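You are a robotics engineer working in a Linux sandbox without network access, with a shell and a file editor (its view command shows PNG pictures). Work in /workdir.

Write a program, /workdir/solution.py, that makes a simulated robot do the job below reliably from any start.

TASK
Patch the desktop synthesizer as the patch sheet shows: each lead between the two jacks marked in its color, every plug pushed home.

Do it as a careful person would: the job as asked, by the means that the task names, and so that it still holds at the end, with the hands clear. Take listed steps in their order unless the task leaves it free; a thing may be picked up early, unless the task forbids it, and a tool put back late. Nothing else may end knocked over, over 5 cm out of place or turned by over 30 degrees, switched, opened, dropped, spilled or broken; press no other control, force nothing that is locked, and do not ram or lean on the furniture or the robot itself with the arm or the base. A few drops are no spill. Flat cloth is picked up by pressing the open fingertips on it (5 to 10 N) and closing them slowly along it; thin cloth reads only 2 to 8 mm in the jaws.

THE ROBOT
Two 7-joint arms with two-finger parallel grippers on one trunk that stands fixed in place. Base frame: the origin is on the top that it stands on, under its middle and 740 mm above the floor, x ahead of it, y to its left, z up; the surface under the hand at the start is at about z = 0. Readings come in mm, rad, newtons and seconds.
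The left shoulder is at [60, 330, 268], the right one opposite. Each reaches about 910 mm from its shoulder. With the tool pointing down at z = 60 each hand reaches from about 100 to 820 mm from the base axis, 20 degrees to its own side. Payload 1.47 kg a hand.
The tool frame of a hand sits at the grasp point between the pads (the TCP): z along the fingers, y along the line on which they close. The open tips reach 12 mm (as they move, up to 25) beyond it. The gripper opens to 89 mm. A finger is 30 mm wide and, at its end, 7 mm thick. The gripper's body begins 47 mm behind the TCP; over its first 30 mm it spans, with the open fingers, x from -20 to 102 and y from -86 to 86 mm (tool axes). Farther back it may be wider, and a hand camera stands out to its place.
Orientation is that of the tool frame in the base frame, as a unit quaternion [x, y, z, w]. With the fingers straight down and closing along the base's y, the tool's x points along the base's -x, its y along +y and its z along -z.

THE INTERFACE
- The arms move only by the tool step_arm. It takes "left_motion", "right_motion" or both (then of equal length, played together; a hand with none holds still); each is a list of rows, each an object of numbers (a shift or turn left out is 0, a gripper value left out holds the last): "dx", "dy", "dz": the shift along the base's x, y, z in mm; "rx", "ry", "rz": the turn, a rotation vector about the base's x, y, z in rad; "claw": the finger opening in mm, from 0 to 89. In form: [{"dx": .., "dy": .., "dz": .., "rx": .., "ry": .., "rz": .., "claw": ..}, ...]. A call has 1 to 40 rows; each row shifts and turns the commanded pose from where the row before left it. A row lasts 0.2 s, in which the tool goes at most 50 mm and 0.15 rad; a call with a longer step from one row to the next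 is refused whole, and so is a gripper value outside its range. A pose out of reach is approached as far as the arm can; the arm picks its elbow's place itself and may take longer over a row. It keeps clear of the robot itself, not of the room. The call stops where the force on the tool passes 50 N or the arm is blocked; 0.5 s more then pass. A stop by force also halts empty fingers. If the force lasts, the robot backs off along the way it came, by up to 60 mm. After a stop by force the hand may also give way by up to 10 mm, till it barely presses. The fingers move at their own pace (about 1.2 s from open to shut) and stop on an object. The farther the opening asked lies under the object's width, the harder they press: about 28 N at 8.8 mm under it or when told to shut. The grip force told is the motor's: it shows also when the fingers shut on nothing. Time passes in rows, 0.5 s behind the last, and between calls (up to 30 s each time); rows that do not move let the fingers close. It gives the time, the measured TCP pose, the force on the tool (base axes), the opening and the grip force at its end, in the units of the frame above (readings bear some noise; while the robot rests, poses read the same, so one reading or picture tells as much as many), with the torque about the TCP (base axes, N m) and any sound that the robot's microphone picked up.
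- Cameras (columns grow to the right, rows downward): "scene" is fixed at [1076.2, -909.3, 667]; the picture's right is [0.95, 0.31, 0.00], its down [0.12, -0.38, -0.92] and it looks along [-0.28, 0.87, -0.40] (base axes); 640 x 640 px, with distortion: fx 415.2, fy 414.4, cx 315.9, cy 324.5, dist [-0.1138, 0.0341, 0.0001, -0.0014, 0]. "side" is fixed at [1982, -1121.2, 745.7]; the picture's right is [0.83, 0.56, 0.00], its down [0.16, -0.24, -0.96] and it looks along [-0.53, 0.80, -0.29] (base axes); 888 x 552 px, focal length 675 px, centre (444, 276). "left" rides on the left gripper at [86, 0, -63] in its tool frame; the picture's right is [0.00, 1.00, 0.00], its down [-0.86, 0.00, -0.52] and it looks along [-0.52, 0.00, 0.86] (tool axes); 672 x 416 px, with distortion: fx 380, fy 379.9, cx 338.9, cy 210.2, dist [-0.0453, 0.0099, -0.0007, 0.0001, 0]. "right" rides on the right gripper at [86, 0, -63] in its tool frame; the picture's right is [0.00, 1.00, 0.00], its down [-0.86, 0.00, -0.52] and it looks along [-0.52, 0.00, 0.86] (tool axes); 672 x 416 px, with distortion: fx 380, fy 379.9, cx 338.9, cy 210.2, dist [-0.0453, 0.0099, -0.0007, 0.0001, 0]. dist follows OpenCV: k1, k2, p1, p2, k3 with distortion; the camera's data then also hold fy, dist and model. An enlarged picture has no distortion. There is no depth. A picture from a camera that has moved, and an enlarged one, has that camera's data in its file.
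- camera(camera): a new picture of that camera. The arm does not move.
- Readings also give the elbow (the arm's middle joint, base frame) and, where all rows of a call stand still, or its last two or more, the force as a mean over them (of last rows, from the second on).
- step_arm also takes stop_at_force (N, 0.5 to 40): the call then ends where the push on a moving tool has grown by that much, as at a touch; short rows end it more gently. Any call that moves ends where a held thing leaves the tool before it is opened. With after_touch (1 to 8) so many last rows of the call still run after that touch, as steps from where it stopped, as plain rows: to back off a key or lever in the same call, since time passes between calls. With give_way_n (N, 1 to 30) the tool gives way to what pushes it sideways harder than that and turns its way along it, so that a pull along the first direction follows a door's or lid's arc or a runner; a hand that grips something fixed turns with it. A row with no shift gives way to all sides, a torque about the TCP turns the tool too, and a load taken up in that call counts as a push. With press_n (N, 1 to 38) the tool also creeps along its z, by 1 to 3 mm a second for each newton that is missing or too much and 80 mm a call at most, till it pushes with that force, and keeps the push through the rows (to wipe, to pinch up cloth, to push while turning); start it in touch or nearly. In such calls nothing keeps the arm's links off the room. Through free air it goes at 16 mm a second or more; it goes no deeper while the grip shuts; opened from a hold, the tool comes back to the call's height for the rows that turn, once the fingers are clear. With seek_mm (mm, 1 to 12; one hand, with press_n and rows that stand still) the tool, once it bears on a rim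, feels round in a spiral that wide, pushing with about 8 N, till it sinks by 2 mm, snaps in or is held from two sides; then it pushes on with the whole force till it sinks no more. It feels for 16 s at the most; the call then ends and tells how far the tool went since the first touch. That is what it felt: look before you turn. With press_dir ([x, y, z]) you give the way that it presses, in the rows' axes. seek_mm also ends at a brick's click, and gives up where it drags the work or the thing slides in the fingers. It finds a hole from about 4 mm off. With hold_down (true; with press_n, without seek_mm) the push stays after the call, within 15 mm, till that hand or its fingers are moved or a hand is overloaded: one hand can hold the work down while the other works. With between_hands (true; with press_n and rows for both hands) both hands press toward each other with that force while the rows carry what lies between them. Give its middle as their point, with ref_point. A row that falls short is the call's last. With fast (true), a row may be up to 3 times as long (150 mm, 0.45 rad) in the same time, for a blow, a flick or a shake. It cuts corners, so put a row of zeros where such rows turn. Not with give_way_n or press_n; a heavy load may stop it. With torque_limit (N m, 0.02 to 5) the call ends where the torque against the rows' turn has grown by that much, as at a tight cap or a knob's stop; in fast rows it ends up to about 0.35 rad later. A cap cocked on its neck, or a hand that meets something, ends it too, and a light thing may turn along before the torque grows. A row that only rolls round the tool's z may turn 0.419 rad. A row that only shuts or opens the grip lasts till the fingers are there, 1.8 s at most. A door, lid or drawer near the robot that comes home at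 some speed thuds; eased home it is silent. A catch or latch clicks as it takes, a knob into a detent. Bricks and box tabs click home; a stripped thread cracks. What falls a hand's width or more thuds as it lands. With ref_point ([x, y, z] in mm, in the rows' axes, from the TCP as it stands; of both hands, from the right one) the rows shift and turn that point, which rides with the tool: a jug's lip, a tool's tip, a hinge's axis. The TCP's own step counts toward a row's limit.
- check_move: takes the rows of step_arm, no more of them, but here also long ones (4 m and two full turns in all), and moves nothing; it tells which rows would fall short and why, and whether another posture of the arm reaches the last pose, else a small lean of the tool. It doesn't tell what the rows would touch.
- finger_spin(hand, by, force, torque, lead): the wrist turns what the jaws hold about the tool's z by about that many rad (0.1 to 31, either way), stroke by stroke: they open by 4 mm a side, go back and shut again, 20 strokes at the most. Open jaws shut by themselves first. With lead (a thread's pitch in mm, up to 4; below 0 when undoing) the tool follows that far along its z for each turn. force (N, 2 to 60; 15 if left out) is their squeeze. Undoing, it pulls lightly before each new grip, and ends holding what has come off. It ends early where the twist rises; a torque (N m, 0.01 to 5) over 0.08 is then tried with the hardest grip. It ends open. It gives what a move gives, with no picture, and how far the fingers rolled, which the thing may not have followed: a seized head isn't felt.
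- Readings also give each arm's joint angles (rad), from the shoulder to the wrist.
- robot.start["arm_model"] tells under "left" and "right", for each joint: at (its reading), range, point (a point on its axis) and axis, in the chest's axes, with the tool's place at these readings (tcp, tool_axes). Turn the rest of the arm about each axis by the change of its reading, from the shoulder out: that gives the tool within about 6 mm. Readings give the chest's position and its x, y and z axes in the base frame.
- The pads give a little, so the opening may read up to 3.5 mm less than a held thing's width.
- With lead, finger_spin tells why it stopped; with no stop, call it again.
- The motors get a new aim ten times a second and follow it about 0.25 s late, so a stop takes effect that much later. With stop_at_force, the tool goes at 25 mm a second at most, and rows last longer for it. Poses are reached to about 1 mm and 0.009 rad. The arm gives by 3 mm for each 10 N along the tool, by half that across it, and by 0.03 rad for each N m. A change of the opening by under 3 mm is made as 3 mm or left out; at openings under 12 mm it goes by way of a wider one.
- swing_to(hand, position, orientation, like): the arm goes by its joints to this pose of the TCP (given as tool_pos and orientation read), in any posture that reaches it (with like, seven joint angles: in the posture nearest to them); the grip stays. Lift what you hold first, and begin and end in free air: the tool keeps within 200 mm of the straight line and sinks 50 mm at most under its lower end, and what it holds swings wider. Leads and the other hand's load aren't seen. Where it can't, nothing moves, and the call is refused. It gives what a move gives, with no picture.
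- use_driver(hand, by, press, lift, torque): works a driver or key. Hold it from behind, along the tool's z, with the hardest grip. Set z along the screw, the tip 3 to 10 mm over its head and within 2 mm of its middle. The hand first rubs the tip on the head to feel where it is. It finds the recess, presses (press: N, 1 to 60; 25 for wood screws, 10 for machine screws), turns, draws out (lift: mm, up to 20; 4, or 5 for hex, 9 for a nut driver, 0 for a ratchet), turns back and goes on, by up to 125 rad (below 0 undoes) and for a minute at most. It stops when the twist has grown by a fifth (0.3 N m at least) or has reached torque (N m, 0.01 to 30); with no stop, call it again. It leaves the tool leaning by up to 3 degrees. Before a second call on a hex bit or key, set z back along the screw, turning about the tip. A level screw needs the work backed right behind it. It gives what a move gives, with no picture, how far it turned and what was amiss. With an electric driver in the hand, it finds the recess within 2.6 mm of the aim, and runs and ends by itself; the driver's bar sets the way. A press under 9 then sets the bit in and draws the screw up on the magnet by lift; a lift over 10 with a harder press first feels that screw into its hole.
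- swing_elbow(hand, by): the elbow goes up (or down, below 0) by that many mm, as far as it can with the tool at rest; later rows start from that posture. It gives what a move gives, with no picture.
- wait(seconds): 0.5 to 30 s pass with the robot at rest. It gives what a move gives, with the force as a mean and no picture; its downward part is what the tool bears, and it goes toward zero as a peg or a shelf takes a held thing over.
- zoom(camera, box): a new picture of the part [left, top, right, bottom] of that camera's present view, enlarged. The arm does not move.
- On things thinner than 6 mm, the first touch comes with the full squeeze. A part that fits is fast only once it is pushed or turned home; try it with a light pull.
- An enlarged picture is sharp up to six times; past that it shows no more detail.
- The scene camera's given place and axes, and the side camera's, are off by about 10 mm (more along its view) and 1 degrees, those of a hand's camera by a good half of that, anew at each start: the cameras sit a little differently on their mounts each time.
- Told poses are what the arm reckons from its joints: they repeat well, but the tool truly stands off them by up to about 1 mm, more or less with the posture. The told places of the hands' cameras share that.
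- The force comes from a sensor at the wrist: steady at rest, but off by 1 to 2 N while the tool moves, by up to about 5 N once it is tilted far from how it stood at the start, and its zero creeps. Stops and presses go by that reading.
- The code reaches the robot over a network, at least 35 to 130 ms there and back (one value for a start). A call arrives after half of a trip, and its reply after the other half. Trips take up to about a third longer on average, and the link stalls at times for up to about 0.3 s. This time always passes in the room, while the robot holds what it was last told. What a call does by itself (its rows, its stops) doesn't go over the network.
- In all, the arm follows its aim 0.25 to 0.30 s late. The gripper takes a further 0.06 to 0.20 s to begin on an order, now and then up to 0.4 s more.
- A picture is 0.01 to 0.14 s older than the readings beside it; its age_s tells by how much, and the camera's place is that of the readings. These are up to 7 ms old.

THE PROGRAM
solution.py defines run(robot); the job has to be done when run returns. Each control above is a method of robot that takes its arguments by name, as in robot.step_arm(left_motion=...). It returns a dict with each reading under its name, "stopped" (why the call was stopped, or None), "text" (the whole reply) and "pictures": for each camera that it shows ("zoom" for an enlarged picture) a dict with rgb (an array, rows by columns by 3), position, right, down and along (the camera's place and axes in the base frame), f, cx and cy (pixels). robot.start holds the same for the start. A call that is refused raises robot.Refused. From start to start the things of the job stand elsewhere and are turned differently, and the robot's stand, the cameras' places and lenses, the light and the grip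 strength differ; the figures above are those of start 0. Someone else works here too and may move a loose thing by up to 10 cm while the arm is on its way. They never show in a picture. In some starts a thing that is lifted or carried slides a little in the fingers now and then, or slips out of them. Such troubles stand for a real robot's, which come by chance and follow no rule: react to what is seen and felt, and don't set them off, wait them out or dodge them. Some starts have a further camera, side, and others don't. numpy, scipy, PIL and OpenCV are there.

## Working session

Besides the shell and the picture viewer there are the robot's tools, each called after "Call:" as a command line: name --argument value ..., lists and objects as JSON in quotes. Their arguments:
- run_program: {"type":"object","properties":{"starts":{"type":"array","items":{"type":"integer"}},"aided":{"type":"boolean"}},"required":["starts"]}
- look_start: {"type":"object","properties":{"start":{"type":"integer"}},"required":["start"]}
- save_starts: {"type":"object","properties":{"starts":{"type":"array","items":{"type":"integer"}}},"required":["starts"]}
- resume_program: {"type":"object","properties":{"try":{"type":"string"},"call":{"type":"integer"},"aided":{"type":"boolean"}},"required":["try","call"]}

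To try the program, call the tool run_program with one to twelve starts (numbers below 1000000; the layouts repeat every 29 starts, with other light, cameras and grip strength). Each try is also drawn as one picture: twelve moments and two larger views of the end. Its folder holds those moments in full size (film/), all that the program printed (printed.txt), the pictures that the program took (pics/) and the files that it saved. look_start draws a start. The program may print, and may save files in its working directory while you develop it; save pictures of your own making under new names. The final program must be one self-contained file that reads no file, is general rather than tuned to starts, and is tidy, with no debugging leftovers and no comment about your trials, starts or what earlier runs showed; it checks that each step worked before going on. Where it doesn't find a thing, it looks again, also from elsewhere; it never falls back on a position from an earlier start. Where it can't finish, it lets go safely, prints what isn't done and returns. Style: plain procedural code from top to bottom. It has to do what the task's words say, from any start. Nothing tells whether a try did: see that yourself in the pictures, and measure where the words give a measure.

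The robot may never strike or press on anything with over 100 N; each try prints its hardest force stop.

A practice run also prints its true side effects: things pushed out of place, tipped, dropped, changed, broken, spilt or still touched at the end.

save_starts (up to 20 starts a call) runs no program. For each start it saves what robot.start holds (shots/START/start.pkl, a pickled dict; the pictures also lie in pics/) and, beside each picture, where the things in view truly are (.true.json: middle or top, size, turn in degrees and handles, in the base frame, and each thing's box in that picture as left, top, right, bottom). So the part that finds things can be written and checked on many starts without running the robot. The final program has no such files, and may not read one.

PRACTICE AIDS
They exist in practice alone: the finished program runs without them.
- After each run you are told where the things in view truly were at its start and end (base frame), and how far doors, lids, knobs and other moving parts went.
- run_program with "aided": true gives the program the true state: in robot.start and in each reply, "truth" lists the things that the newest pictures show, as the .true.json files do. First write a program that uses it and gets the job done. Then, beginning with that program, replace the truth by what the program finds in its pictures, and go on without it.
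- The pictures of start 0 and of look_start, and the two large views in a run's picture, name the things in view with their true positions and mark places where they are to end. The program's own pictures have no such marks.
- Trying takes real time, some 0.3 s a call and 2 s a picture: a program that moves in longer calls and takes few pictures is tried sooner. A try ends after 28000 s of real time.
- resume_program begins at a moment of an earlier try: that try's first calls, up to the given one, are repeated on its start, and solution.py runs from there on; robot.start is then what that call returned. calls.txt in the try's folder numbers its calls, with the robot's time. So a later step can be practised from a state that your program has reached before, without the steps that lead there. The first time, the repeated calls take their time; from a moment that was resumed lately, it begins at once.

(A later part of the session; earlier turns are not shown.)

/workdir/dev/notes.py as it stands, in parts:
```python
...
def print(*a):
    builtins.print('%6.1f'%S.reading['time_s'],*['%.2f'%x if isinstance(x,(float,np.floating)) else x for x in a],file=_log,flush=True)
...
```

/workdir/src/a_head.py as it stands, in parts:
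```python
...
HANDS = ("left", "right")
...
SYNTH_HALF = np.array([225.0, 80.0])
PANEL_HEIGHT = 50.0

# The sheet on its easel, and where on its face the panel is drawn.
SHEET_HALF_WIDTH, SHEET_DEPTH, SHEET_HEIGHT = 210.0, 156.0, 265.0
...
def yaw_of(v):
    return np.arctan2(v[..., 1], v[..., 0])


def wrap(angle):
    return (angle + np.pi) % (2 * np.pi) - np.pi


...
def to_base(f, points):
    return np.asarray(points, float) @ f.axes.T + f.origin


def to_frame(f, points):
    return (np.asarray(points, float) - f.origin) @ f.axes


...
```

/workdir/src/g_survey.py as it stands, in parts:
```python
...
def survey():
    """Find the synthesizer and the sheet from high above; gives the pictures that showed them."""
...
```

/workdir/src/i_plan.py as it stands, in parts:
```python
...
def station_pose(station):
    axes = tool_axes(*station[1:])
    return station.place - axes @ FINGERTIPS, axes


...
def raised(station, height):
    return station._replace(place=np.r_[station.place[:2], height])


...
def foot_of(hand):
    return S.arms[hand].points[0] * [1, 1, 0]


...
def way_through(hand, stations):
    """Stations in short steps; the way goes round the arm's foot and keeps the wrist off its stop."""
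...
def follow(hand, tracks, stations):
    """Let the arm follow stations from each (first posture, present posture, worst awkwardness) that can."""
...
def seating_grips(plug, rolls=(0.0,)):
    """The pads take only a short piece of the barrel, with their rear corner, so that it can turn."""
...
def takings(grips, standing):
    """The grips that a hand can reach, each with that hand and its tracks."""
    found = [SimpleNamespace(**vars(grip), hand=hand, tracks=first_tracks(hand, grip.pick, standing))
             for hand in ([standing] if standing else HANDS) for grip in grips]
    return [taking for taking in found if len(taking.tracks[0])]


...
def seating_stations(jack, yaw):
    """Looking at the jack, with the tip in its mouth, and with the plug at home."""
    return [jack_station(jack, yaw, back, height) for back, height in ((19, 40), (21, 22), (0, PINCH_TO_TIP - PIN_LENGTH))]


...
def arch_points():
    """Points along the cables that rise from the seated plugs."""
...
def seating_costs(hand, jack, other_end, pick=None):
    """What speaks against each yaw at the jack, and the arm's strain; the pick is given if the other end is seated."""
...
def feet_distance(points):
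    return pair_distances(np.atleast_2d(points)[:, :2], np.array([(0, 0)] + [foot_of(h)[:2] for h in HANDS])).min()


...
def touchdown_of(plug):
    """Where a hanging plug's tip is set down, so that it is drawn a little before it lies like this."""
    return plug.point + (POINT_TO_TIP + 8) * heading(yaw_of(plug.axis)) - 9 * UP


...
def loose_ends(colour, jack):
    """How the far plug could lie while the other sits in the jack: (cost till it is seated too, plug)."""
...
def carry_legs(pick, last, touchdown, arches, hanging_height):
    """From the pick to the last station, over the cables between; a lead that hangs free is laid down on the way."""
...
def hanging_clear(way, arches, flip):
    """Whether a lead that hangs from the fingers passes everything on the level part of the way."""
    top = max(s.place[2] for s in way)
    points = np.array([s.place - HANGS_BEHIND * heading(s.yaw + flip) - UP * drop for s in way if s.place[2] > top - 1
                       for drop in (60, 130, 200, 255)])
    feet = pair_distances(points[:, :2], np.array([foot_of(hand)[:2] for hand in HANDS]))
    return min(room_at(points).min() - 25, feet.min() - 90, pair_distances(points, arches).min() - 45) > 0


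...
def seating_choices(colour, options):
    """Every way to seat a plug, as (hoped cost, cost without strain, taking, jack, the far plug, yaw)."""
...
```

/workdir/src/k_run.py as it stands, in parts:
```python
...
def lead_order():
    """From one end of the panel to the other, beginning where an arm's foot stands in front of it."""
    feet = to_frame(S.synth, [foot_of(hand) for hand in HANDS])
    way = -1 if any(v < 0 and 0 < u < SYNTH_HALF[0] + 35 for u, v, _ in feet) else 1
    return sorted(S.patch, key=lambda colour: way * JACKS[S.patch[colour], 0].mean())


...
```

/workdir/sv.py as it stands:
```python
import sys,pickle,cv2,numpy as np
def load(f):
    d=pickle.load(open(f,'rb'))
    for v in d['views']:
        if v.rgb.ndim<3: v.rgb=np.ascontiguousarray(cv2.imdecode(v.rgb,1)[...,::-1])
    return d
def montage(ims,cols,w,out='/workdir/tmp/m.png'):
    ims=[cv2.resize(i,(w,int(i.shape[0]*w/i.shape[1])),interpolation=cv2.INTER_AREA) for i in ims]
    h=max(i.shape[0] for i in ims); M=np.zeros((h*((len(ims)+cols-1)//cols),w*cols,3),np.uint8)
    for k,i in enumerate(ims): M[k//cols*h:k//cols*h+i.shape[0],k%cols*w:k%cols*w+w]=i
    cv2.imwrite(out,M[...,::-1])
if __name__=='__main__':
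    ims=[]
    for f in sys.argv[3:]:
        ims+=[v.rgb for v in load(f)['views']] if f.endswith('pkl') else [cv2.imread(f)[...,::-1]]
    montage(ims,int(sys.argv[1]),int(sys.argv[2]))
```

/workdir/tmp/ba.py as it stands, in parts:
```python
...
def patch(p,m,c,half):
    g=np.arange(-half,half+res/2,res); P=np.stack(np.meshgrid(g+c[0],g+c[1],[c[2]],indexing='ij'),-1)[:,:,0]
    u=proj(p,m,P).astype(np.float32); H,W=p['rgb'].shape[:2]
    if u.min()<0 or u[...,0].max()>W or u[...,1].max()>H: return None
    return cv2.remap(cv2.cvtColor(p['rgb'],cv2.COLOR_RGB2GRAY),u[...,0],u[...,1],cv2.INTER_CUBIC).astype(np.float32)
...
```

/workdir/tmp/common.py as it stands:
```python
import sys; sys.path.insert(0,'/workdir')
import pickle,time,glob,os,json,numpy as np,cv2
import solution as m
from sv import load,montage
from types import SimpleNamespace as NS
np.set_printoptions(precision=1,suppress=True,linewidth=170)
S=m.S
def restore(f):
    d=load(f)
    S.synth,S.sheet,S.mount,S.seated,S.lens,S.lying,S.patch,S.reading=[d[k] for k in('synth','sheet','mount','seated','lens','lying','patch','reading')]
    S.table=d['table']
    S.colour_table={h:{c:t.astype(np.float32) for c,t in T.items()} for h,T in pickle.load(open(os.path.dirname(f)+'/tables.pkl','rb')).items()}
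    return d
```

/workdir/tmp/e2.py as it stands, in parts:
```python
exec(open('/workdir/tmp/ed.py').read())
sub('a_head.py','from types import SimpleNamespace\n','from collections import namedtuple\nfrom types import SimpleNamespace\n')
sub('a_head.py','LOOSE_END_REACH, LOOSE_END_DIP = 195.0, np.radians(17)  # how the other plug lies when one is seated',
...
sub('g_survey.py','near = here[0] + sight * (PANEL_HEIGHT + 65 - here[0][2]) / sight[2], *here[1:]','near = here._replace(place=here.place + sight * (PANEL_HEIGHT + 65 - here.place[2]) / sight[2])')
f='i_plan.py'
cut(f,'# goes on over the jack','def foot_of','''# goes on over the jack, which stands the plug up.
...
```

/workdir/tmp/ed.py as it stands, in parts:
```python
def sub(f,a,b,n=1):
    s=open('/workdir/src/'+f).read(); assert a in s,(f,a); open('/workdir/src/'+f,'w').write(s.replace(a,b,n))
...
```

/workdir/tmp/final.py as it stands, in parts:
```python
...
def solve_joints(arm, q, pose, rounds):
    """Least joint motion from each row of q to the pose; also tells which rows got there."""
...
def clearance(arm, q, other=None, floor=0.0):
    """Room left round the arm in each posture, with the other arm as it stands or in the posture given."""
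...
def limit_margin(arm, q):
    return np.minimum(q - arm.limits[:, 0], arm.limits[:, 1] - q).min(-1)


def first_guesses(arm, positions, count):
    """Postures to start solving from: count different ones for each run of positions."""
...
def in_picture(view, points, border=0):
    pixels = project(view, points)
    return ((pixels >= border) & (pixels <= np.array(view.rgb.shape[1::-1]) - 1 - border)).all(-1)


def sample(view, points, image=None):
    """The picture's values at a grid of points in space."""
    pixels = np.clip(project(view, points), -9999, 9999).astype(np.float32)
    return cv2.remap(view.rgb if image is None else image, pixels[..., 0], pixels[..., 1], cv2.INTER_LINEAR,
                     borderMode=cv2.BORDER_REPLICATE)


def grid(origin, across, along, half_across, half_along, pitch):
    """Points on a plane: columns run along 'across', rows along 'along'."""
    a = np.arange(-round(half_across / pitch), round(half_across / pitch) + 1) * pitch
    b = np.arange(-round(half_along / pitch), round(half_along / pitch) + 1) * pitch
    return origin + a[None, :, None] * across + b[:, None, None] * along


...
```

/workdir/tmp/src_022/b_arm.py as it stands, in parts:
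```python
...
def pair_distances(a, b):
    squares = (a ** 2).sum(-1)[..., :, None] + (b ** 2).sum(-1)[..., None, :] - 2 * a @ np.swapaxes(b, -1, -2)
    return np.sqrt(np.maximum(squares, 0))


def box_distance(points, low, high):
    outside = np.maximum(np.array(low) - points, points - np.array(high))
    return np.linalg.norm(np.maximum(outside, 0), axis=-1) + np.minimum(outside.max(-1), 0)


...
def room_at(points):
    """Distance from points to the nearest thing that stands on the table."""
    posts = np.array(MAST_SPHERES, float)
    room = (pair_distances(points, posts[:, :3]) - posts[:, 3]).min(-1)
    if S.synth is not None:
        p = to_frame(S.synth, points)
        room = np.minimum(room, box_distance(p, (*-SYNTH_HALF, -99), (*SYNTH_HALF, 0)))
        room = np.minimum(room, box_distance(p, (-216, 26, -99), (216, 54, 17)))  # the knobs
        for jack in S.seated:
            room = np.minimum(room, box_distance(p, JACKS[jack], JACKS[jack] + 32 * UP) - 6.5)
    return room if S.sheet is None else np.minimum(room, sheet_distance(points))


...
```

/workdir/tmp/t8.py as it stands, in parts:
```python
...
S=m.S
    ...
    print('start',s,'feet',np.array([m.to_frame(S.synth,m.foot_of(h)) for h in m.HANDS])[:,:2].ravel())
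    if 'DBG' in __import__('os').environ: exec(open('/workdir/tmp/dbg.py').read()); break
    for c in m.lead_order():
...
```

```bash
cd /workdir; ls shots/1/pics shots/4/pics; python3 - <<'EOF'
import cv2,glob
ims=[cv2.imread(f) for s in (1,4) for f in sorted(glob.glob(f'/workdir/shots/{s}/pics/*scene.png'))]
cv2.imwrite('/workdir/tmp/m.png',cv2.hconcat(ims))
EOF
```

```text
shots/1/pics:
000_left.json
000_left.png
000_left.true.json
000_right.json
000_right.png
000_right.true.json
000_scene.json
000_scene.png
000_scene.true.json
000_side.json
000_side.png
000_side.true.json

shots/4/pics:
000_left.json
000_left.png
000_left.true.json
000_right.json
000_right.png
000_right.true.json
000_scene.json
000_scene.png
000_scene.true.json
000_side.json
000_side.png
000_side.true.json
```

View /workdir/tmp/m.png

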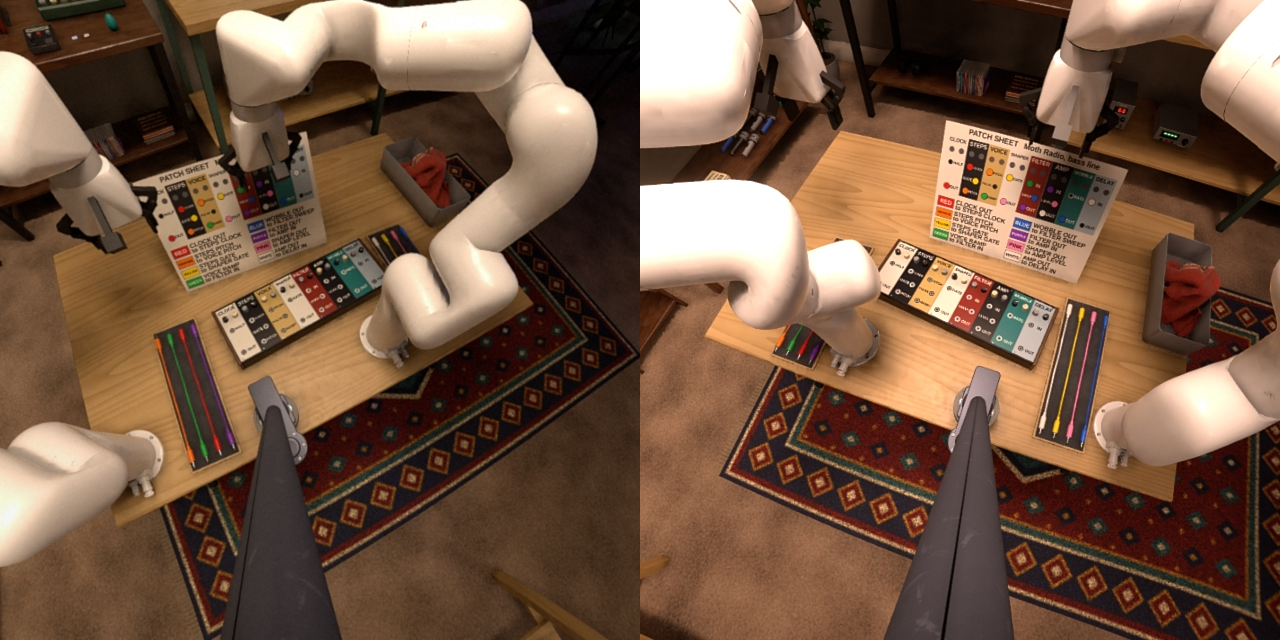

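```bash
cd /workdir; cat > tmp/dbg.py <<'EOF'
import os,collections
c=os.environ['DBG']
for cc in m.lead_order():
    if cc==c: break
    for j in S.patch[cc]: S.seated[j]=cc
    S.lying[cc]=[]
F=lambda p:m.to_frame(S.synth,p).round().astype(int)
deg=lambda y:int(np.degrees(m.wrap(y-S.synth.yaw)))
def why(hand,tracks,way):
    arm=S.arms[hand]
    for k,st in enumerate(way):
        t=m.follow(hand,tracks,[st])
        if not len(t[0]):
            q,r=m.solve_joints(arm,tracks[1],m.station_pose(st),5); lm=m.limit_margin(arm,q); cl=m.clearance(arm,q,m.PARKED)
            i=np.argmax(r*2+(lm>.14)+cl/100)
            J=np.minimum(q[i]-arm.limits[:,0],arm.limits[:,1]-q[i]).argmin()
            return '%d/%d %s y%d l%.1f: %s'%(k,len(way),F(st.place),deg(st.yaw),st.lean,'limit j%d'%(J+1) if lm[i]<=.14 else 'reach' if not r[i] else 'clear %d'%cl[i])
        tracks=t
    return 'ok %.1f'%tracks[2].min()
for j in S.patch[c]:
    print('jack',j,[(F(p.point)[:2].tolist(),round(float(x),1)) for x,p in m.loose_ends(c,j)])
    for h in m.HANDS: print('  strain',h,m.seating_costs(h,j,S.synth.origin)[1])
opts=m.takings([g for p in S.lying[c] for g in m.seating_grips(p,(0,.3,-.3))],None)
print('plugs',[(F(p.point),deg(m.yaw_of(p.axis))) for p in S.lying[c]])
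print('takings',[(t.hand[0],F(t.plug.point)[1],int(np.degrees(t.tilt)),round(t.pick.roll,1),len(t.tracks[0]),round(float(t.tracks[2].min()),1)) for t in opts])
arches=m.arch_points(); seen=set()
for hope,cost,t,jack,far,yaw in m.seating_choices(c,opts):
    key=(t.hand,id(t.plug),jack,id(far),deg(yaw)//40)
    if key in seen: continue
    seen.add(key)
    if len(seen)>int(os.environ.get('N',14)): break
    seating=m.seating_stations(jack,yaw); r='hang'
    for H in (345,400,470):
        legs=[m.way_through(t.hand,x) for x in m.carry_legs(t.pick,seating[0],m.touchdown_of(far),arches,H)]
        if m.hanging_clear(legs[0],arches,0): r='H%d '%H+why(t.hand,t.tracks,sum(legs,[])+m.way_through(t.hand,seating+[m.raised(seating[-1],215)])); break
    print('%.1f'%hope,t.hand[0],F(t.plug.point)[1],'j',jack,F(far.point)[:2],deg(yaw),r)
EOF
DBG=white python3 tmp/t8.py 1; DBG=blue N=8 python3 tmp/t8.py 1
```

```text
start 1 feet [-530.5 -140.4  128.  -184. ]
jack 15 [([285, -56], 12.0), ([282, -19], 11.9), ([272, 18], 12.0), ([235, -194], 11.2), ([256, -164], 11.3), ([272, -130], 11.7), ([282, -93], 12.1), ([-145, -30], 12.2)]
  strain left [inf 0.7 0.6 0.5 0.4 0.3 0.3 0.2 0.4 0.8 0.4 0.3 inf inf inf inf inf inf]
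  strain right [inf inf inf inf inf 1.5 1.4 1.5 inf inf inf inf inf inf inf inf inf inf]
jack 18 [([13, -130], 10.5), ([252, -194], 12.1), ([285, -178], 12.3), ([316, -157], 12.9)]
  strain left [inf inf inf inf inf inf inf inf inf inf 0.9 0.5 inf inf inf inf inf inf]
  strain right [inf inf inf inf inf inf inf inf inf inf inf inf inf inf inf inf inf inf]
plugs [(array([ 248, -229,  -36]), -95), (array([277,  63, -36]), 84)]
takings [('r', np.int64(63), 68, np.float64(0.3), 8, 1.2)]
13.7 r 63 j 15 [ 235 -194] 140 H345 18/37 [ 212 -175  235] y140 l0.0: clear -11
13.8 r 63 j 15 [ 256 -164] 140 H345 20/35 [ 181 -112  200] y140 l0.0: clear -8
13.9 r 63 j 15 [ 235 -194] 99 H345 18/33 [ 188 -122  200] y99 l0.0: clear -7
14.1 r 63 j 15 [ 256 -164] 99 H345 20/32 [124 -60 131] y103 l0.0: clear 0
14.2 r 63 j 15 [ 272 -130] 140 H345 23/33 [ 77 -62  85] y140 l0.0: limit j4
14.6 r 63 j 15 [ 272 -130] 99 H345 20/31 [ 98 -54 108] y100 l0.0: clear -10
14.7 r 63 j 15 [285 -56] 140 H345 22/32 [ 77 -62  85] y140 l0.0: limit j4
14.7 r 63 j 15 [282 -19] 140 H345 22/32 [ 77 -62  85] y140 l0.0: limit j4
14.8 r 63 j 15 [282 -93] 140 H345 22/32 [ 77 -62  85] y140 l0.0: limit j4
14.9 r 63 j 15 [272  18] 140 H345 22/32 [ 77 -62  85] y140 l0.0: limit j4
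15.2 r 63 j 15 [282 -93] 99 H345 20/31 [ 99 -49 108] y98 l0.0: clear -4
15.2 r 63 j 15 [285 -56] 99 H345 20/30 [ 72 -66  85] y99 l0.0: limit j4
15.3 r 63 j 15 [282 -19] 99 H345 21/31 [ 72 -66  85] y99 l0.0: limit j4
15.5 r 63 j 15 [272  18] 99 H345 22/32 [ 72 -66  85] y99 l0.0: limit j4
start 1 feet [-530.5 -140.4  128.  -184. ]
jack 11 [([224, -132], 11.9)]
  strain left [0.5 0.5 0.5 0.4 0.3 0.3 0.2 0.2 0.3 0.6 0.5 0.3 0.2 0.2 inf inf inf 0.5]
  strain right [inf inf inf 1.2 1.  1.  0.9 1.  1.  1.2 inf inf inf inf inf inf inf inf]
jack 17 [([326, 18], 4.7), ([-78, -130], 3.2), ([-62, -164], 0.9), ([-41, -194], 9.8), ([289, -194], 12.5), ([310, -164], 12.8), ([-91, -30], 2.9)]
  strain left [inf inf inf inf 0.6 0.5 0.4 0.3 0.3 0.8 0.5 inf inf inf inf inf inf inf]
  strain right [inf inf inf inf inf inf inf inf inf inf inf inf inf inf inf inf inf inf]
plugs [(array([ 344, -239,  -36]), -95), (array([373,  54, -36]), 84)]
takings [('r', np.int64(-239), 68, np.float64(0.0), 1, 1.9), ('r', np.int64(-239), 68, np.float64(-0.3), 10, 1.1), ('r', np.int64(-239), 55, np.float64(0.0), 5, 1.6), ('r', np.int64(54), 68, np.float64(0.0), 7, 1.8), ('r', np.int64(54), 68, np.float64(0.3), 10, 0.7), ('r', np.int64(54), 68, np.float64(-0.3), 2, 2.0), ('r', np.int64(54), 55, np.float64(0.0), 7, 1.4)]
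13.3 r 54 j 11 [ 224 -132] 140 H345 ok 2.1
13.4 r 54 j 11 [ 224 -132] -180 H345 18/37 [ 190 -149  235] y180 l0.0: clear -19
13.4 r -239 j 11 [ 224 -132] 140 H345 ok 1.7
13.5 r -239 j 11 [ 224 -132] -180 H345 28/47 [ 190 -149  235] y180 l0.0: clear -19
13.6 r 54 j 11 [ 224 -132] 99 H345 ok 2.1
13.7 r -239 j 11 [ 224 -132] 99 H345 ok 1.6
14.1 r 54 j 11 [ 224 -132] 59 H345 ok 2.1
14.2 r -239 j 11 [ 224 -132] 59 H345 ok 1.6
```

```bash
cd /workdir; cat > tmp/dbg2.py <<'EOF'
import os
F=lambda p:m.to_frame(S.synth,p).round().astype(int)
print('sheet',F(S.sheet.origin),int(np.degrees(m.wrap(S.sheet.yaw-S.synth.yaw))),'mast',F(np.zeros(3)))
print(S.arms['right'].limits.T)
np.set_printoptions(precision=2)
for h,j in eval(os.environ['HJ']):
    arm=S.arms[h]; print(h,j)
    for y in range(0,360,20):
        st=m.seating_stations(j,S.synth.yaw+np.radians(y))[2]; P=m.station_pose(st)
        q,good=m.solve_joints(arm,m.first_guesses(arm,np.tile(P[0],(96,1)),96),P,40); q=q[good]
        if not len(q): continue
        lm=m.limit_margin(arm,q); cl=m.clearance(arm,q,m.PARKED); i=np.argmax(np.minimum(lm*100-14,cl))
        if min(lm[i]*100-14,cl[i])>-25: print('  ',y,len(q),'lm %.2f cl %d'%(lm[i],cl[i]),q[i])
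EOF
sed -i "s#exec(open('/workdir/tmp/dbg.py').read())#exec(open('/workdir/tmp/'+__import__('os').environ.get('F','dbg.py')).read())#" tmp/t8.py; DBG=white F=dbg2.py HJ="[('right',18),('left',18)]" python3 tmp/t8.py 1;  DBG=white F=dbg2.py HJ="[('left',2),('right',2),('right',1)]" python3 tmp/t8.py 4
```

```text
start 1 feet [-530.5 -140.4  128.  -184. ]
sheet [-50 163 -50] -7 mast [-205 -222  -50]
[[-3.1 -2.  -3.1 -0.1 -3.1 -1.7 -3.1]
 [ 3.1  2.1  3.1  3.2  3.1  3.1  3.1]]
right 18
   0 75 lm 0.20 cl 0 [ 0.34 -0.96 -1.11  2.96 -0.6   1.05  1.45]
   20 77 lm 0.15 cl -6 [-2.9   0.6   2.34  2.9  -0.22  0.97  0.9 ]
   40 78 lm 0.32 cl -8 [ 0.26 -0.47 -0.69  2.84 -0.16  1.    0.59]
   60 81 lm 0.36 cl -8 [ 0.39 -0.43 -0.7   2.8  -0.22  1.04  0.39]
   80 85 lm 0.41 cl -8 [ 0.98 -0.79 -1.2   2.75 -0.7   1.28  0.56]
   100 87 lm 0.36 cl -8 [-2.42  0.49  2.32  2.8  -0.48  1.11  0.09]
   120 85 lm 0.29 cl -8 [-0.46 -0.47  0.55  2.87  0.06  0.97 -0.63]
   140 83 lm 0.22 cl -8 [-0.15 -0.52  0.32  2.94 -0.13  0.93 -0.74]
   160 79 lm 0.16 cl -6 [-2.46  0.69  2.59  3.   -0.73  1.1  -0.56]
   180 74 lm 0.37 cl 0 [-0.2  -0.07  0.65  2.7   2.69 -0.68  2.34]
   200 2 lm 0.33 cl 1 [ 0.32 -0.2   0.22  2.83  2.6  -0.62  2.16]
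   220 1 lm 0.20 cl 3 [ 2.24  0.78 -2.36  2.96 -2.51 -0.57  0.1 ]
   240 1 lm 0.00 cl -4 [ 2.81  0.59 -2.83  2.97 -3.05 -0.42  0.34]
   340 66 lm 0.17 cl 0 [ 1.57  1.21 -2.1   2.99  1.14  1.61  0.4 ]
left 18
   120 62 lm 0.77 cl -8 [-1.61 -1.18  2.28  0.88  1.16  1.39  1.4 ]
   140 56 lm 0.90 cl -8 [-1.41 -1.13  2.15  1.17  1.28  1.24  1.62]
   160 53 lm 0.25 cl -6 [ 0.7   0.96  0.77  1.39 -0.58  0.74  2.8 ]
   180 78 lm 0.29 cl 0 [ 0.47  1.6   1.67  1.41 -1.75  1.34 -2.77]
   200 90 lm 0.54 cl 1 [ 0.51  1.52  1.59  1.42 -1.77  1.35 -2.35]
   220 53 lm 0.65 cl 3 [ 0.6   1.41  1.48  1.35 -1.71  1.38 -1.97]
   240 61 lm 0.76 cl -17 [ 0.76  1.3   1.32  1.2  -1.58  1.4  -1.65]
start 4 feet [-192.  -204.2  462.1 -115.6]
sheet [ 39 167 -50] 6 mast [ 143 -219  -50]
[[-3.1 -2.  -3.1 -0.1 -3.1 -1.7 -3.1]
 [ 3.1  2.1  3.1  3.2  3.1  3.1  3.1]]
left 2
   0 82 lm 0.21 cl 0 [-0.04 -0.68  0.86  2.95  0.25  0.88 -1.23]
   20 84 lm 0.36 cl -6 [-0.57 -1.11  1.32  2.8   0.8   1.24 -1.44]
   40 85 lm 0.37 cl -8 [-0.11 -0.39  0.68  2.79  0.09  0.97 -0.58]
   60 86 lm 0.42 cl -8 [-0.39 -0.4   0.86  2.74  0.24  1.03 -0.44]
   80 85 lm 0.46 cl -8 [ 2.29  0.67 -1.92  2.7   0.62  1.21 -0.51]
   100 79 lm 0.46 cl -8 [ 2.18  0.73 -1.92  2.7   0.74  1.28 -0.35]
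   120 77 lm 0.36 cl -8 [ 0.84 -0.43 -0.74  2.8  -0.12  0.97  0.66]
   140 77 lm 0.28 cl -8 [ 0.45 -0.44 -0.42  2.88  0.1   0.91  0.75]
   160 73 lm 0.18 cl -6 [-2.53  0.65  2.42  2.98 -0.13  0.85  1.21]
   180 67 lm 0.15 cl 0 [ 2.37  0.89 -2.31  3.01  1.02  1.25  0.67]
   200 13 lm 0.39 cl 1 [-0.12 -0.13 -0.2   2.77 -2.57 -0.62 -2.16]
   280 1 lm 0.00 cl 8 [ 3.05  0.55 -2.6   2.91 -2.85 -0.42  0.22]
   300 1 lm 0.29 cl 7 [ 1.   -0.25  0.05  2.87  2.49 -0.57  2.  ]
   320 39 lm 0.43 cl 3 [ 0.6  -0.1   0.39  2.73  2.61 -0.63  2.18]
   340 75 lm 0.45 cl 1 [-0.05  0.04  1.    2.62  2.61 -0.74  2.47]
right 2
   0 86 lm 0.40 cl 0 [ 0.09  1.66  1.7   1.91 -1.8   1.42 -2.59]
   20 54 lm 0.27 cl -6 [ 0.46  0.63  0.77  1.94 -0.44  0.48  2.78]
   40 57 lm 0.35 cl -8 [ 1.35  1.21 -0.86  0.83 -1.98 -1.31 -1.48]
   60 64 lm 0.92 cl -8 [-1.31 -0.9   2.13  1.59  1.18  1.25  1.14]
   80 67 lm 0.81 cl -8 [-1.46 -0.93  2.25  1.41  1.04  1.37  0.9 ]
   100 74 lm 0.72 cl -8 [-1.58 -1.    2.33  1.18  0.93  1.5   0.68]
   120 76 lm 0.49 cl -8 [ 1.6   1.57 -1.83  0.89  1.86  2.11  0.38]
   140 81 lm 0.60 cl -8 [ 1.46  1.46 -1.62  0.56  1.62  2.03  0.18]
   200 85 lm 0.73 cl 1 [ 1.6   1.26 -0.91  0.67  0.63  1.71 -0.71]
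   220 80 lm 1.07 cl 3 [ 1.44  0.96 -0.16  1.01 -0.12  1.42 -0.78]
   240 79 lm 1.23 cl 2 [ 1.56  0.83 -0.3   1.27 -0.11  1.21 -1.09]
   260 73 lm 1.16 cl 0 [ 1.89  0.82 -0.7   1.5   0.17  0.99 -1.57]
   280 66 lm 0.99 cl 8 [ 0.53  1.07  1.25  1.61 -1.39  1.41 -1.13]
   300 63 lm 0.67 cl 7 [ 2.05  0.7  -0.82  1.85  0.35  0.6  -2.38]
   320 59 lm 0.23 cl 3 [ 1.97  0.61 -0.72  1.95  0.4   0.45 -2.82]
   340 92 lm 0.51 cl 1 [ 0.14  1.55  1.64  1.91 -1.81  1.43 -2.17]
right 1
   0 89 lm 0.46 cl 8 [ 0.33  1.6   1.67  1.72 -1.79  1.39 -2.52]
   20 54 lm 0.50 cl 8 [1.1  0.59 0.23 1.78 0.09 0.48 2.55]
   40 56 lm 0.56 cl 8 [ 0.62  0.82  0.79  1.65 -0.43  0.67  2.49]
   60 61 lm 1.13 cl 8 [ 1.81  0.93 -0.87  1.42  1.12  1.2   1.33]
   80 67 lm 0.78 cl 8 [-1.45 -1.03  2.28  1.19  1.09  1.39  1.07]
   100 75 lm 0.68 cl 8 [-1.61 -1.14  2.37  0.88  0.98  1.55  0.88]
   320 54 lm 0.34 cl -11 [ 2.04  0.77 -0.74  1.71  0.45  0.59 -2.71]
   340 89 lm 0.57 cl 8 [ 0.4   1.49  1.59  1.71 -1.78  1.4  -2.1 ]
```

```bash
cd /workdir; cat > tmp/k1.py <<'EOF'
from common import *
ims=[]
for s in (1,4,5):
    d=pickle.load(open(f'/workdir/runs/016_start{s}/views/survey.pkl','rb'))
    S.synth,S.mount=d['synth'],d['mount']
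    best=None
    for v in d['cal']+d['views']:
        if v.rgb.ndim<3: v.rgb=cv2.imdecode(v.rgb,1)[...,::-1].copy()
        ok=m.in_picture(v,m.to_base(S.synth,[[u,40,0] for u in range(-200,201,20)])).sum()
        c=m.to_frame(S.synth,v.told[0]); sc=ok-c[2]/100-abs(c[1]-40)/40
        if best is None or sc>best[0]: best=(sc,v,c)
    v=best[1]; print(best[2])
    for z in (0,15) if s==1 else (15,):
        P=m.grid(m.to_base(S.synth,[0,20,z]),S.synth.axes[:,0],-S.synth.axes[:,1],230,56,0.25)
        im=m.sample(v,P).copy()
        for u in range(-200,201,54):
            cv2.line(im,(int((u+230)*4),0),(int((u+230)*4),30),(0,255,0),1)
        for vv in (20,40,60): cv2.line(im,(0,int((76-vv)*4)),(60,int((76-vv)*4)),(0,255,0),1)
        ims.append(im)
cv2.imwrite('m.png',cv2.vconcat(ims)[...,::-1])
EOF
cd tmp; python3 k1.py
```

```text
[-156.5    4.2  349.1]
[  7.3  67.3 349.2]
[-228.7   83.   601.4]
```

View /workdir/tmp/m.png

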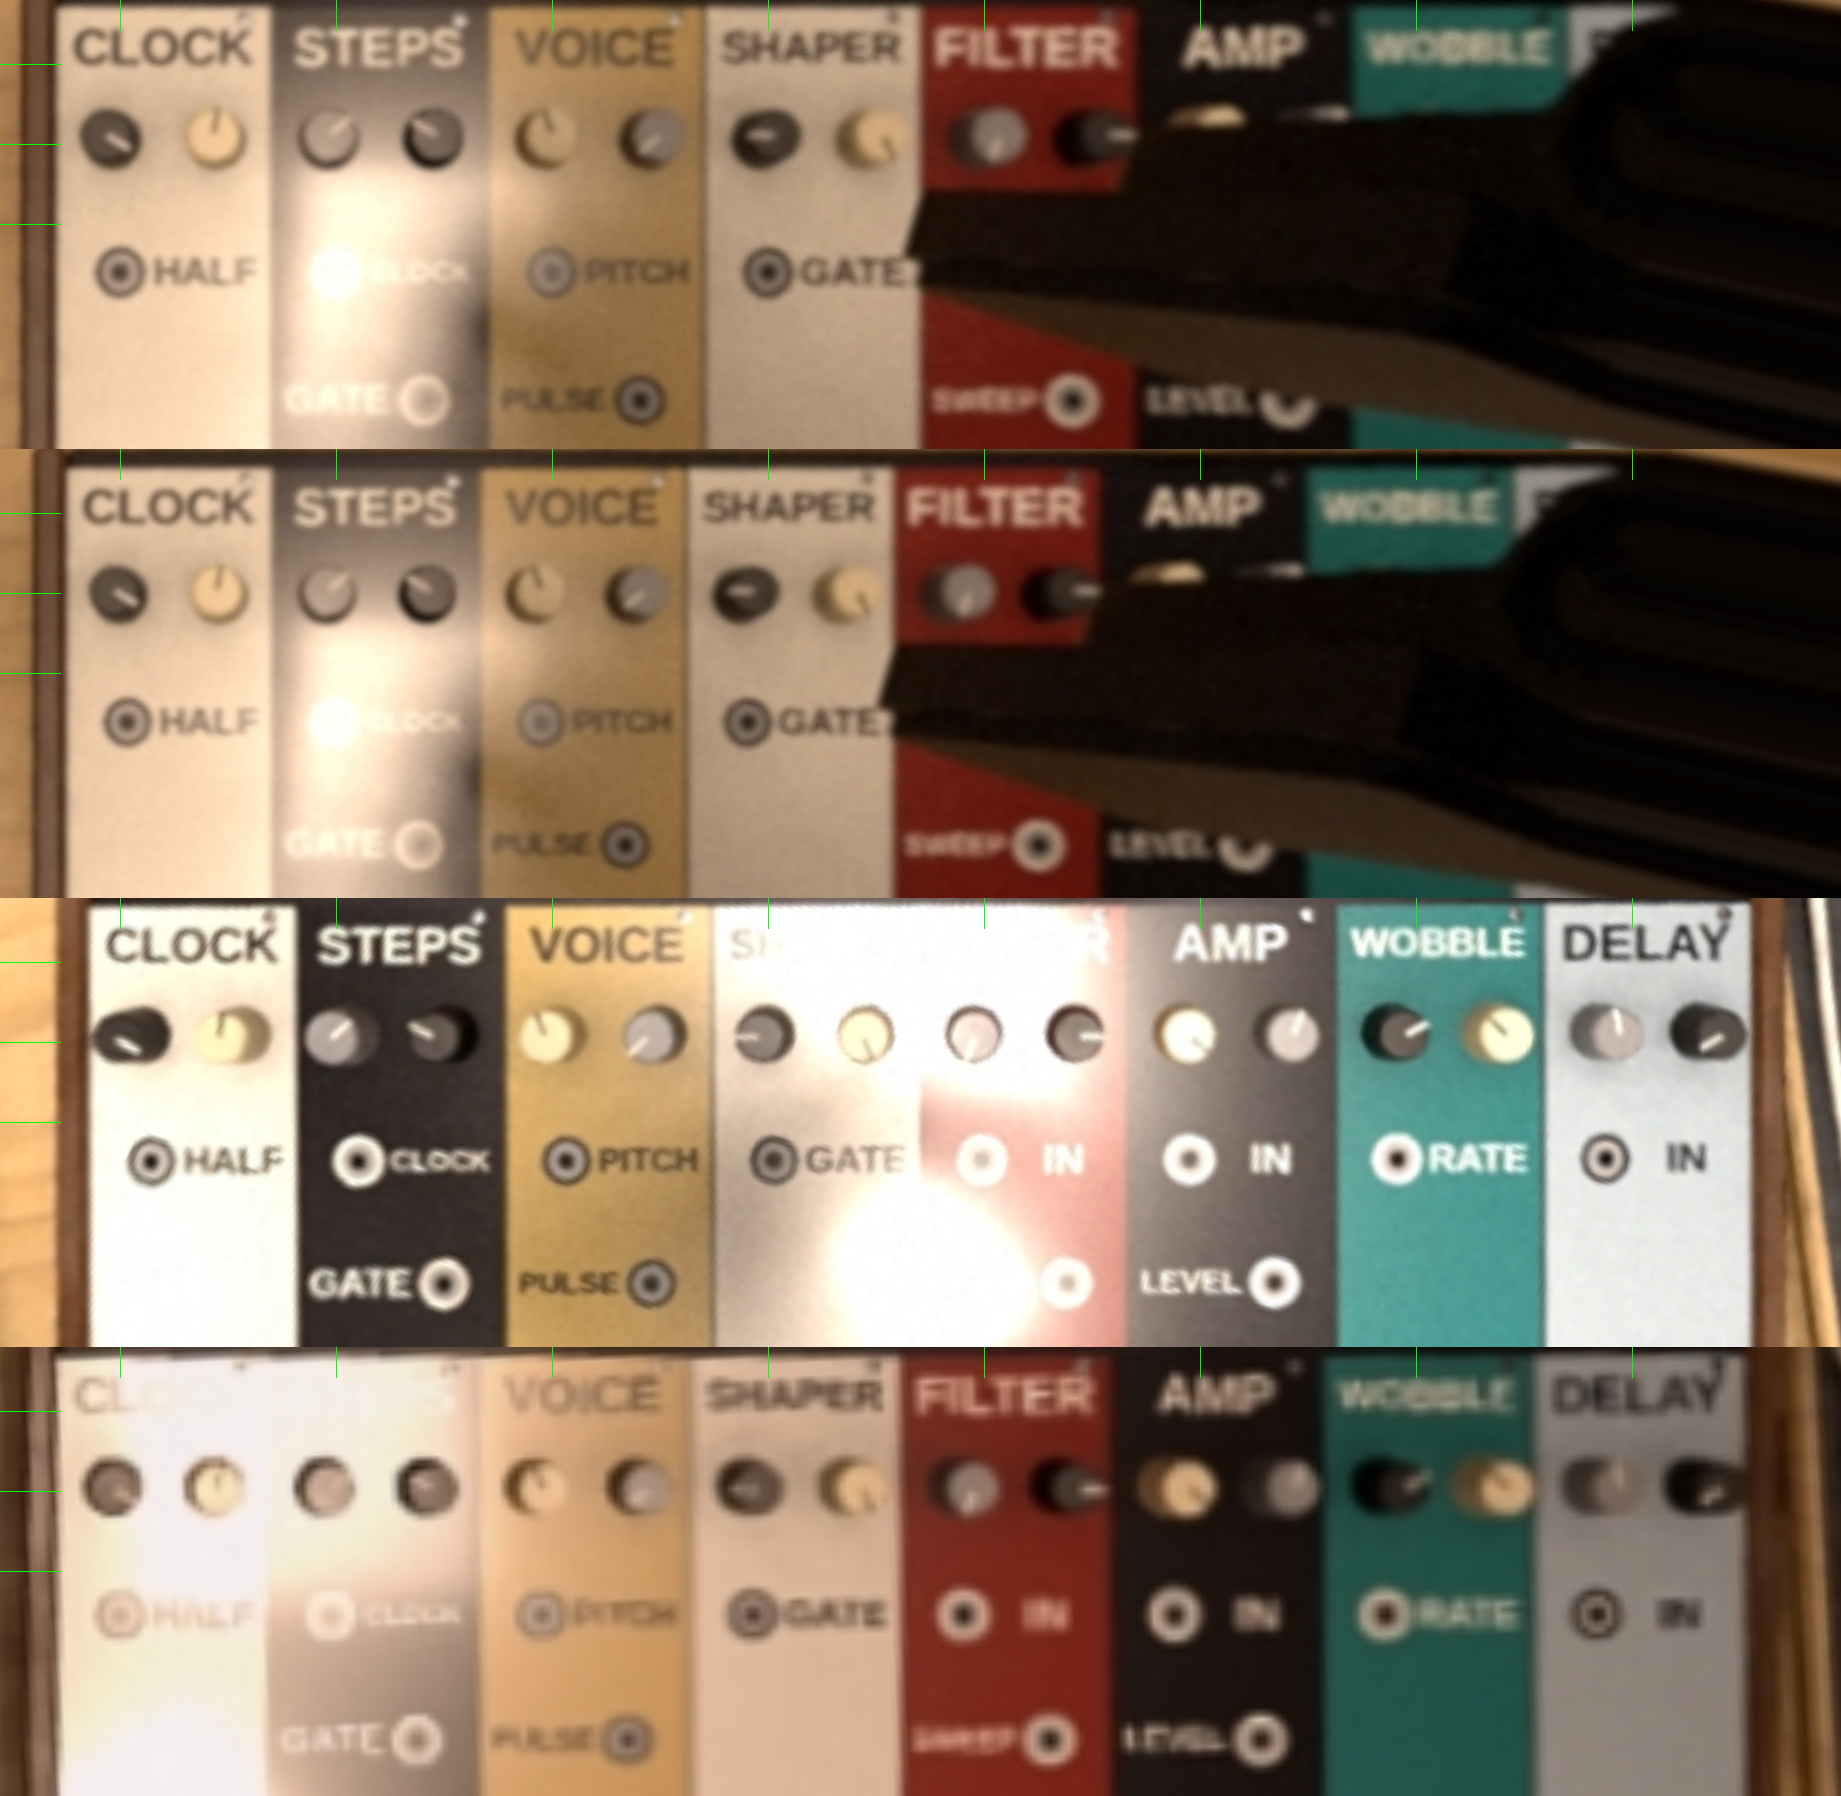

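```bash
cd /workdir; cat > tmp/e3.py <<'EOF'
exec(open('/workdir/tmp/ed.py').read())
sub('a_head.py','PANEL_HEIGHT = 50.0\n','PANEL_HEIGHT = 50.0\nKNOB_V, KNOB_RADIUS, KNOB_HEIGHT = 41.0, 7.5, 12.0  # two on each module, 13 mm from its middle\n')
sub('b_arm.py','''        room = np.minimum(room, box_distance(p, (-216, 26, -99), (216, 54, 17)))  # the knobs
''','''        from_middle = np.abs(p[..., 0] + 189 - 54 * np.clip((p[..., 0] + 216) // 54, 0, 7))
        from_knob = np.hypot(from_middle - 13, p[..., 1] - KNOB_V) - KNOB_RADIUS
        room = np.minimum(room, np.maximum(from_knob, p[..., 2] - KNOB_HEIGHT) - 2.5)
''')
sub('i_plan.py','np.array([(0, 0)] + [foot_of(h)[:2] for h in HANDS])).min()','np.array([foot_of(hand)[:2] for hand in HANDS])).min()')
sub('i_plan.py','''    feet = pair_distances(points[:, :2], np.array([foot_of(hand)[:2] for hand in HANDS]))
    return min(room_at(points).min() - 25, feet.min() - 90,''','''    return min(room_at(points).min() - 25, feet_distance(points) - 90,''')
EOF
python3 tmp/e3.py; ./b.sh dev/truth.py; python3 tmp/t8.py 4 > tmp/o1.txt 2>&1 & (python3 tmp/t8.py 1 > tmp/o2.txt 2>&1); wait; cat tmp/o1.txt tmp/o2.txt | sed 's/array//g; s/  */ /g'
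```

```text
start 4 feet [-192. -204.2 462.1 -115.6]
red l j2 4.6 t68 r-17 yaw 160 H 345 rest [ -8 -157 -41] -50 4s | r j1 1.7 t55 r0 yaw -20 H 135 0s
ora l j5 5.2 t68 r17 yaw 160 H 345 rest [ 73 -130 -41] -40 5s | r j4 1.0 t55 r0 yaw -40 H 225 0s
yel l j8 3.8 t55 r0 yaw 20 H 345 rest [ -38 -207 -41] -90 3s | r j3 1.2 t55 r0 yaw -60 H 225 0s
gre l j10 7.0 t68 r-17 yaw -60 H 470 rest [ -21 -204 -41] -100 4s | r j7 0.8 t55 r0 yaw -60 H 225 0s
pin l j14 2.6 t55 r0 yaw 60 H 345 rest [ -16 -210 -41] -120 4s | r j9 1.0 t55 r0 yaw -100 H 217 0s
pur move left 2.30 roll 0.0 [([ 234., -135.]), ([ -60., -135.])] 2s | r j13 5.2 t68 r0 yaw 160 H 345 rest [ 235 -130 -41] -40 5s | r j12 1.1 t55 r0 yaw -100 H 215 0s
blu l j17 4.1 t55 r0 yaw 40 H 345 rest [ -41 -194 -41] -140 5s | l j11 3.7 t55 r0 yaw -80 H 225 0s
whi l j18 2.7 t55 r0 yaw 20 H 345 rest [ 40 -157 -41] -130 5s | l j15 1.2 t55 r0 yaw -80 H 225 0s
start 1 feet [-530.5 -140.4 128. -184. ]
whi r j18 14.9 t68 r17 yaw 160 H 345 rest [ 13 -130 -41] -140 4s | l j15 1.8 t68 r16 yaw -140 H 135 0s
blu r j11 8.6 t55 r0 yaw 60 H 345 rest [-148 -132 -41] -150 5s | l j17 7.4 t68 r0 yaw 160 H 213 3s
pur l j13 3.8 t55 r0 yaw 160 H 345 rest [ -68 -157 -41] -130 3s | l j12 0.2 t55 r0 yaw -120 H 172 0s
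pin r j14 4.4 t68 r-17 yaw 80 H 470 rest [ -73 -162 -41] -140 4s | l j9 0.7 t55 r0 yaw -120 H 135 0s
gre r j7 4.3 t55 r0 yaw 60 H 345 rest [-294 -130 -41] -160 5s | r j10 2.1 t68 r0 yaw 160 H 225 0s
yel r j3 5.5 t68 r-17 yaw 60 H 470 rest [-289 -162 -41] -140 4s | l j8 1.8 t55 r0 yaw 20 H 217 0s
ora r j5 4.0 t55 r0 yaw 20 H 345 rest [-257 -130 -41] -140 7s | r j4 1.0 t55 r0 yaw -140 H 172 0s
red r j2 2.0 t55 r0 yaw 20 H 345 rest [-311 -130 -41] -140 5s | r j1 0.5 t55 r0 yaw -140 H 135 0s
```

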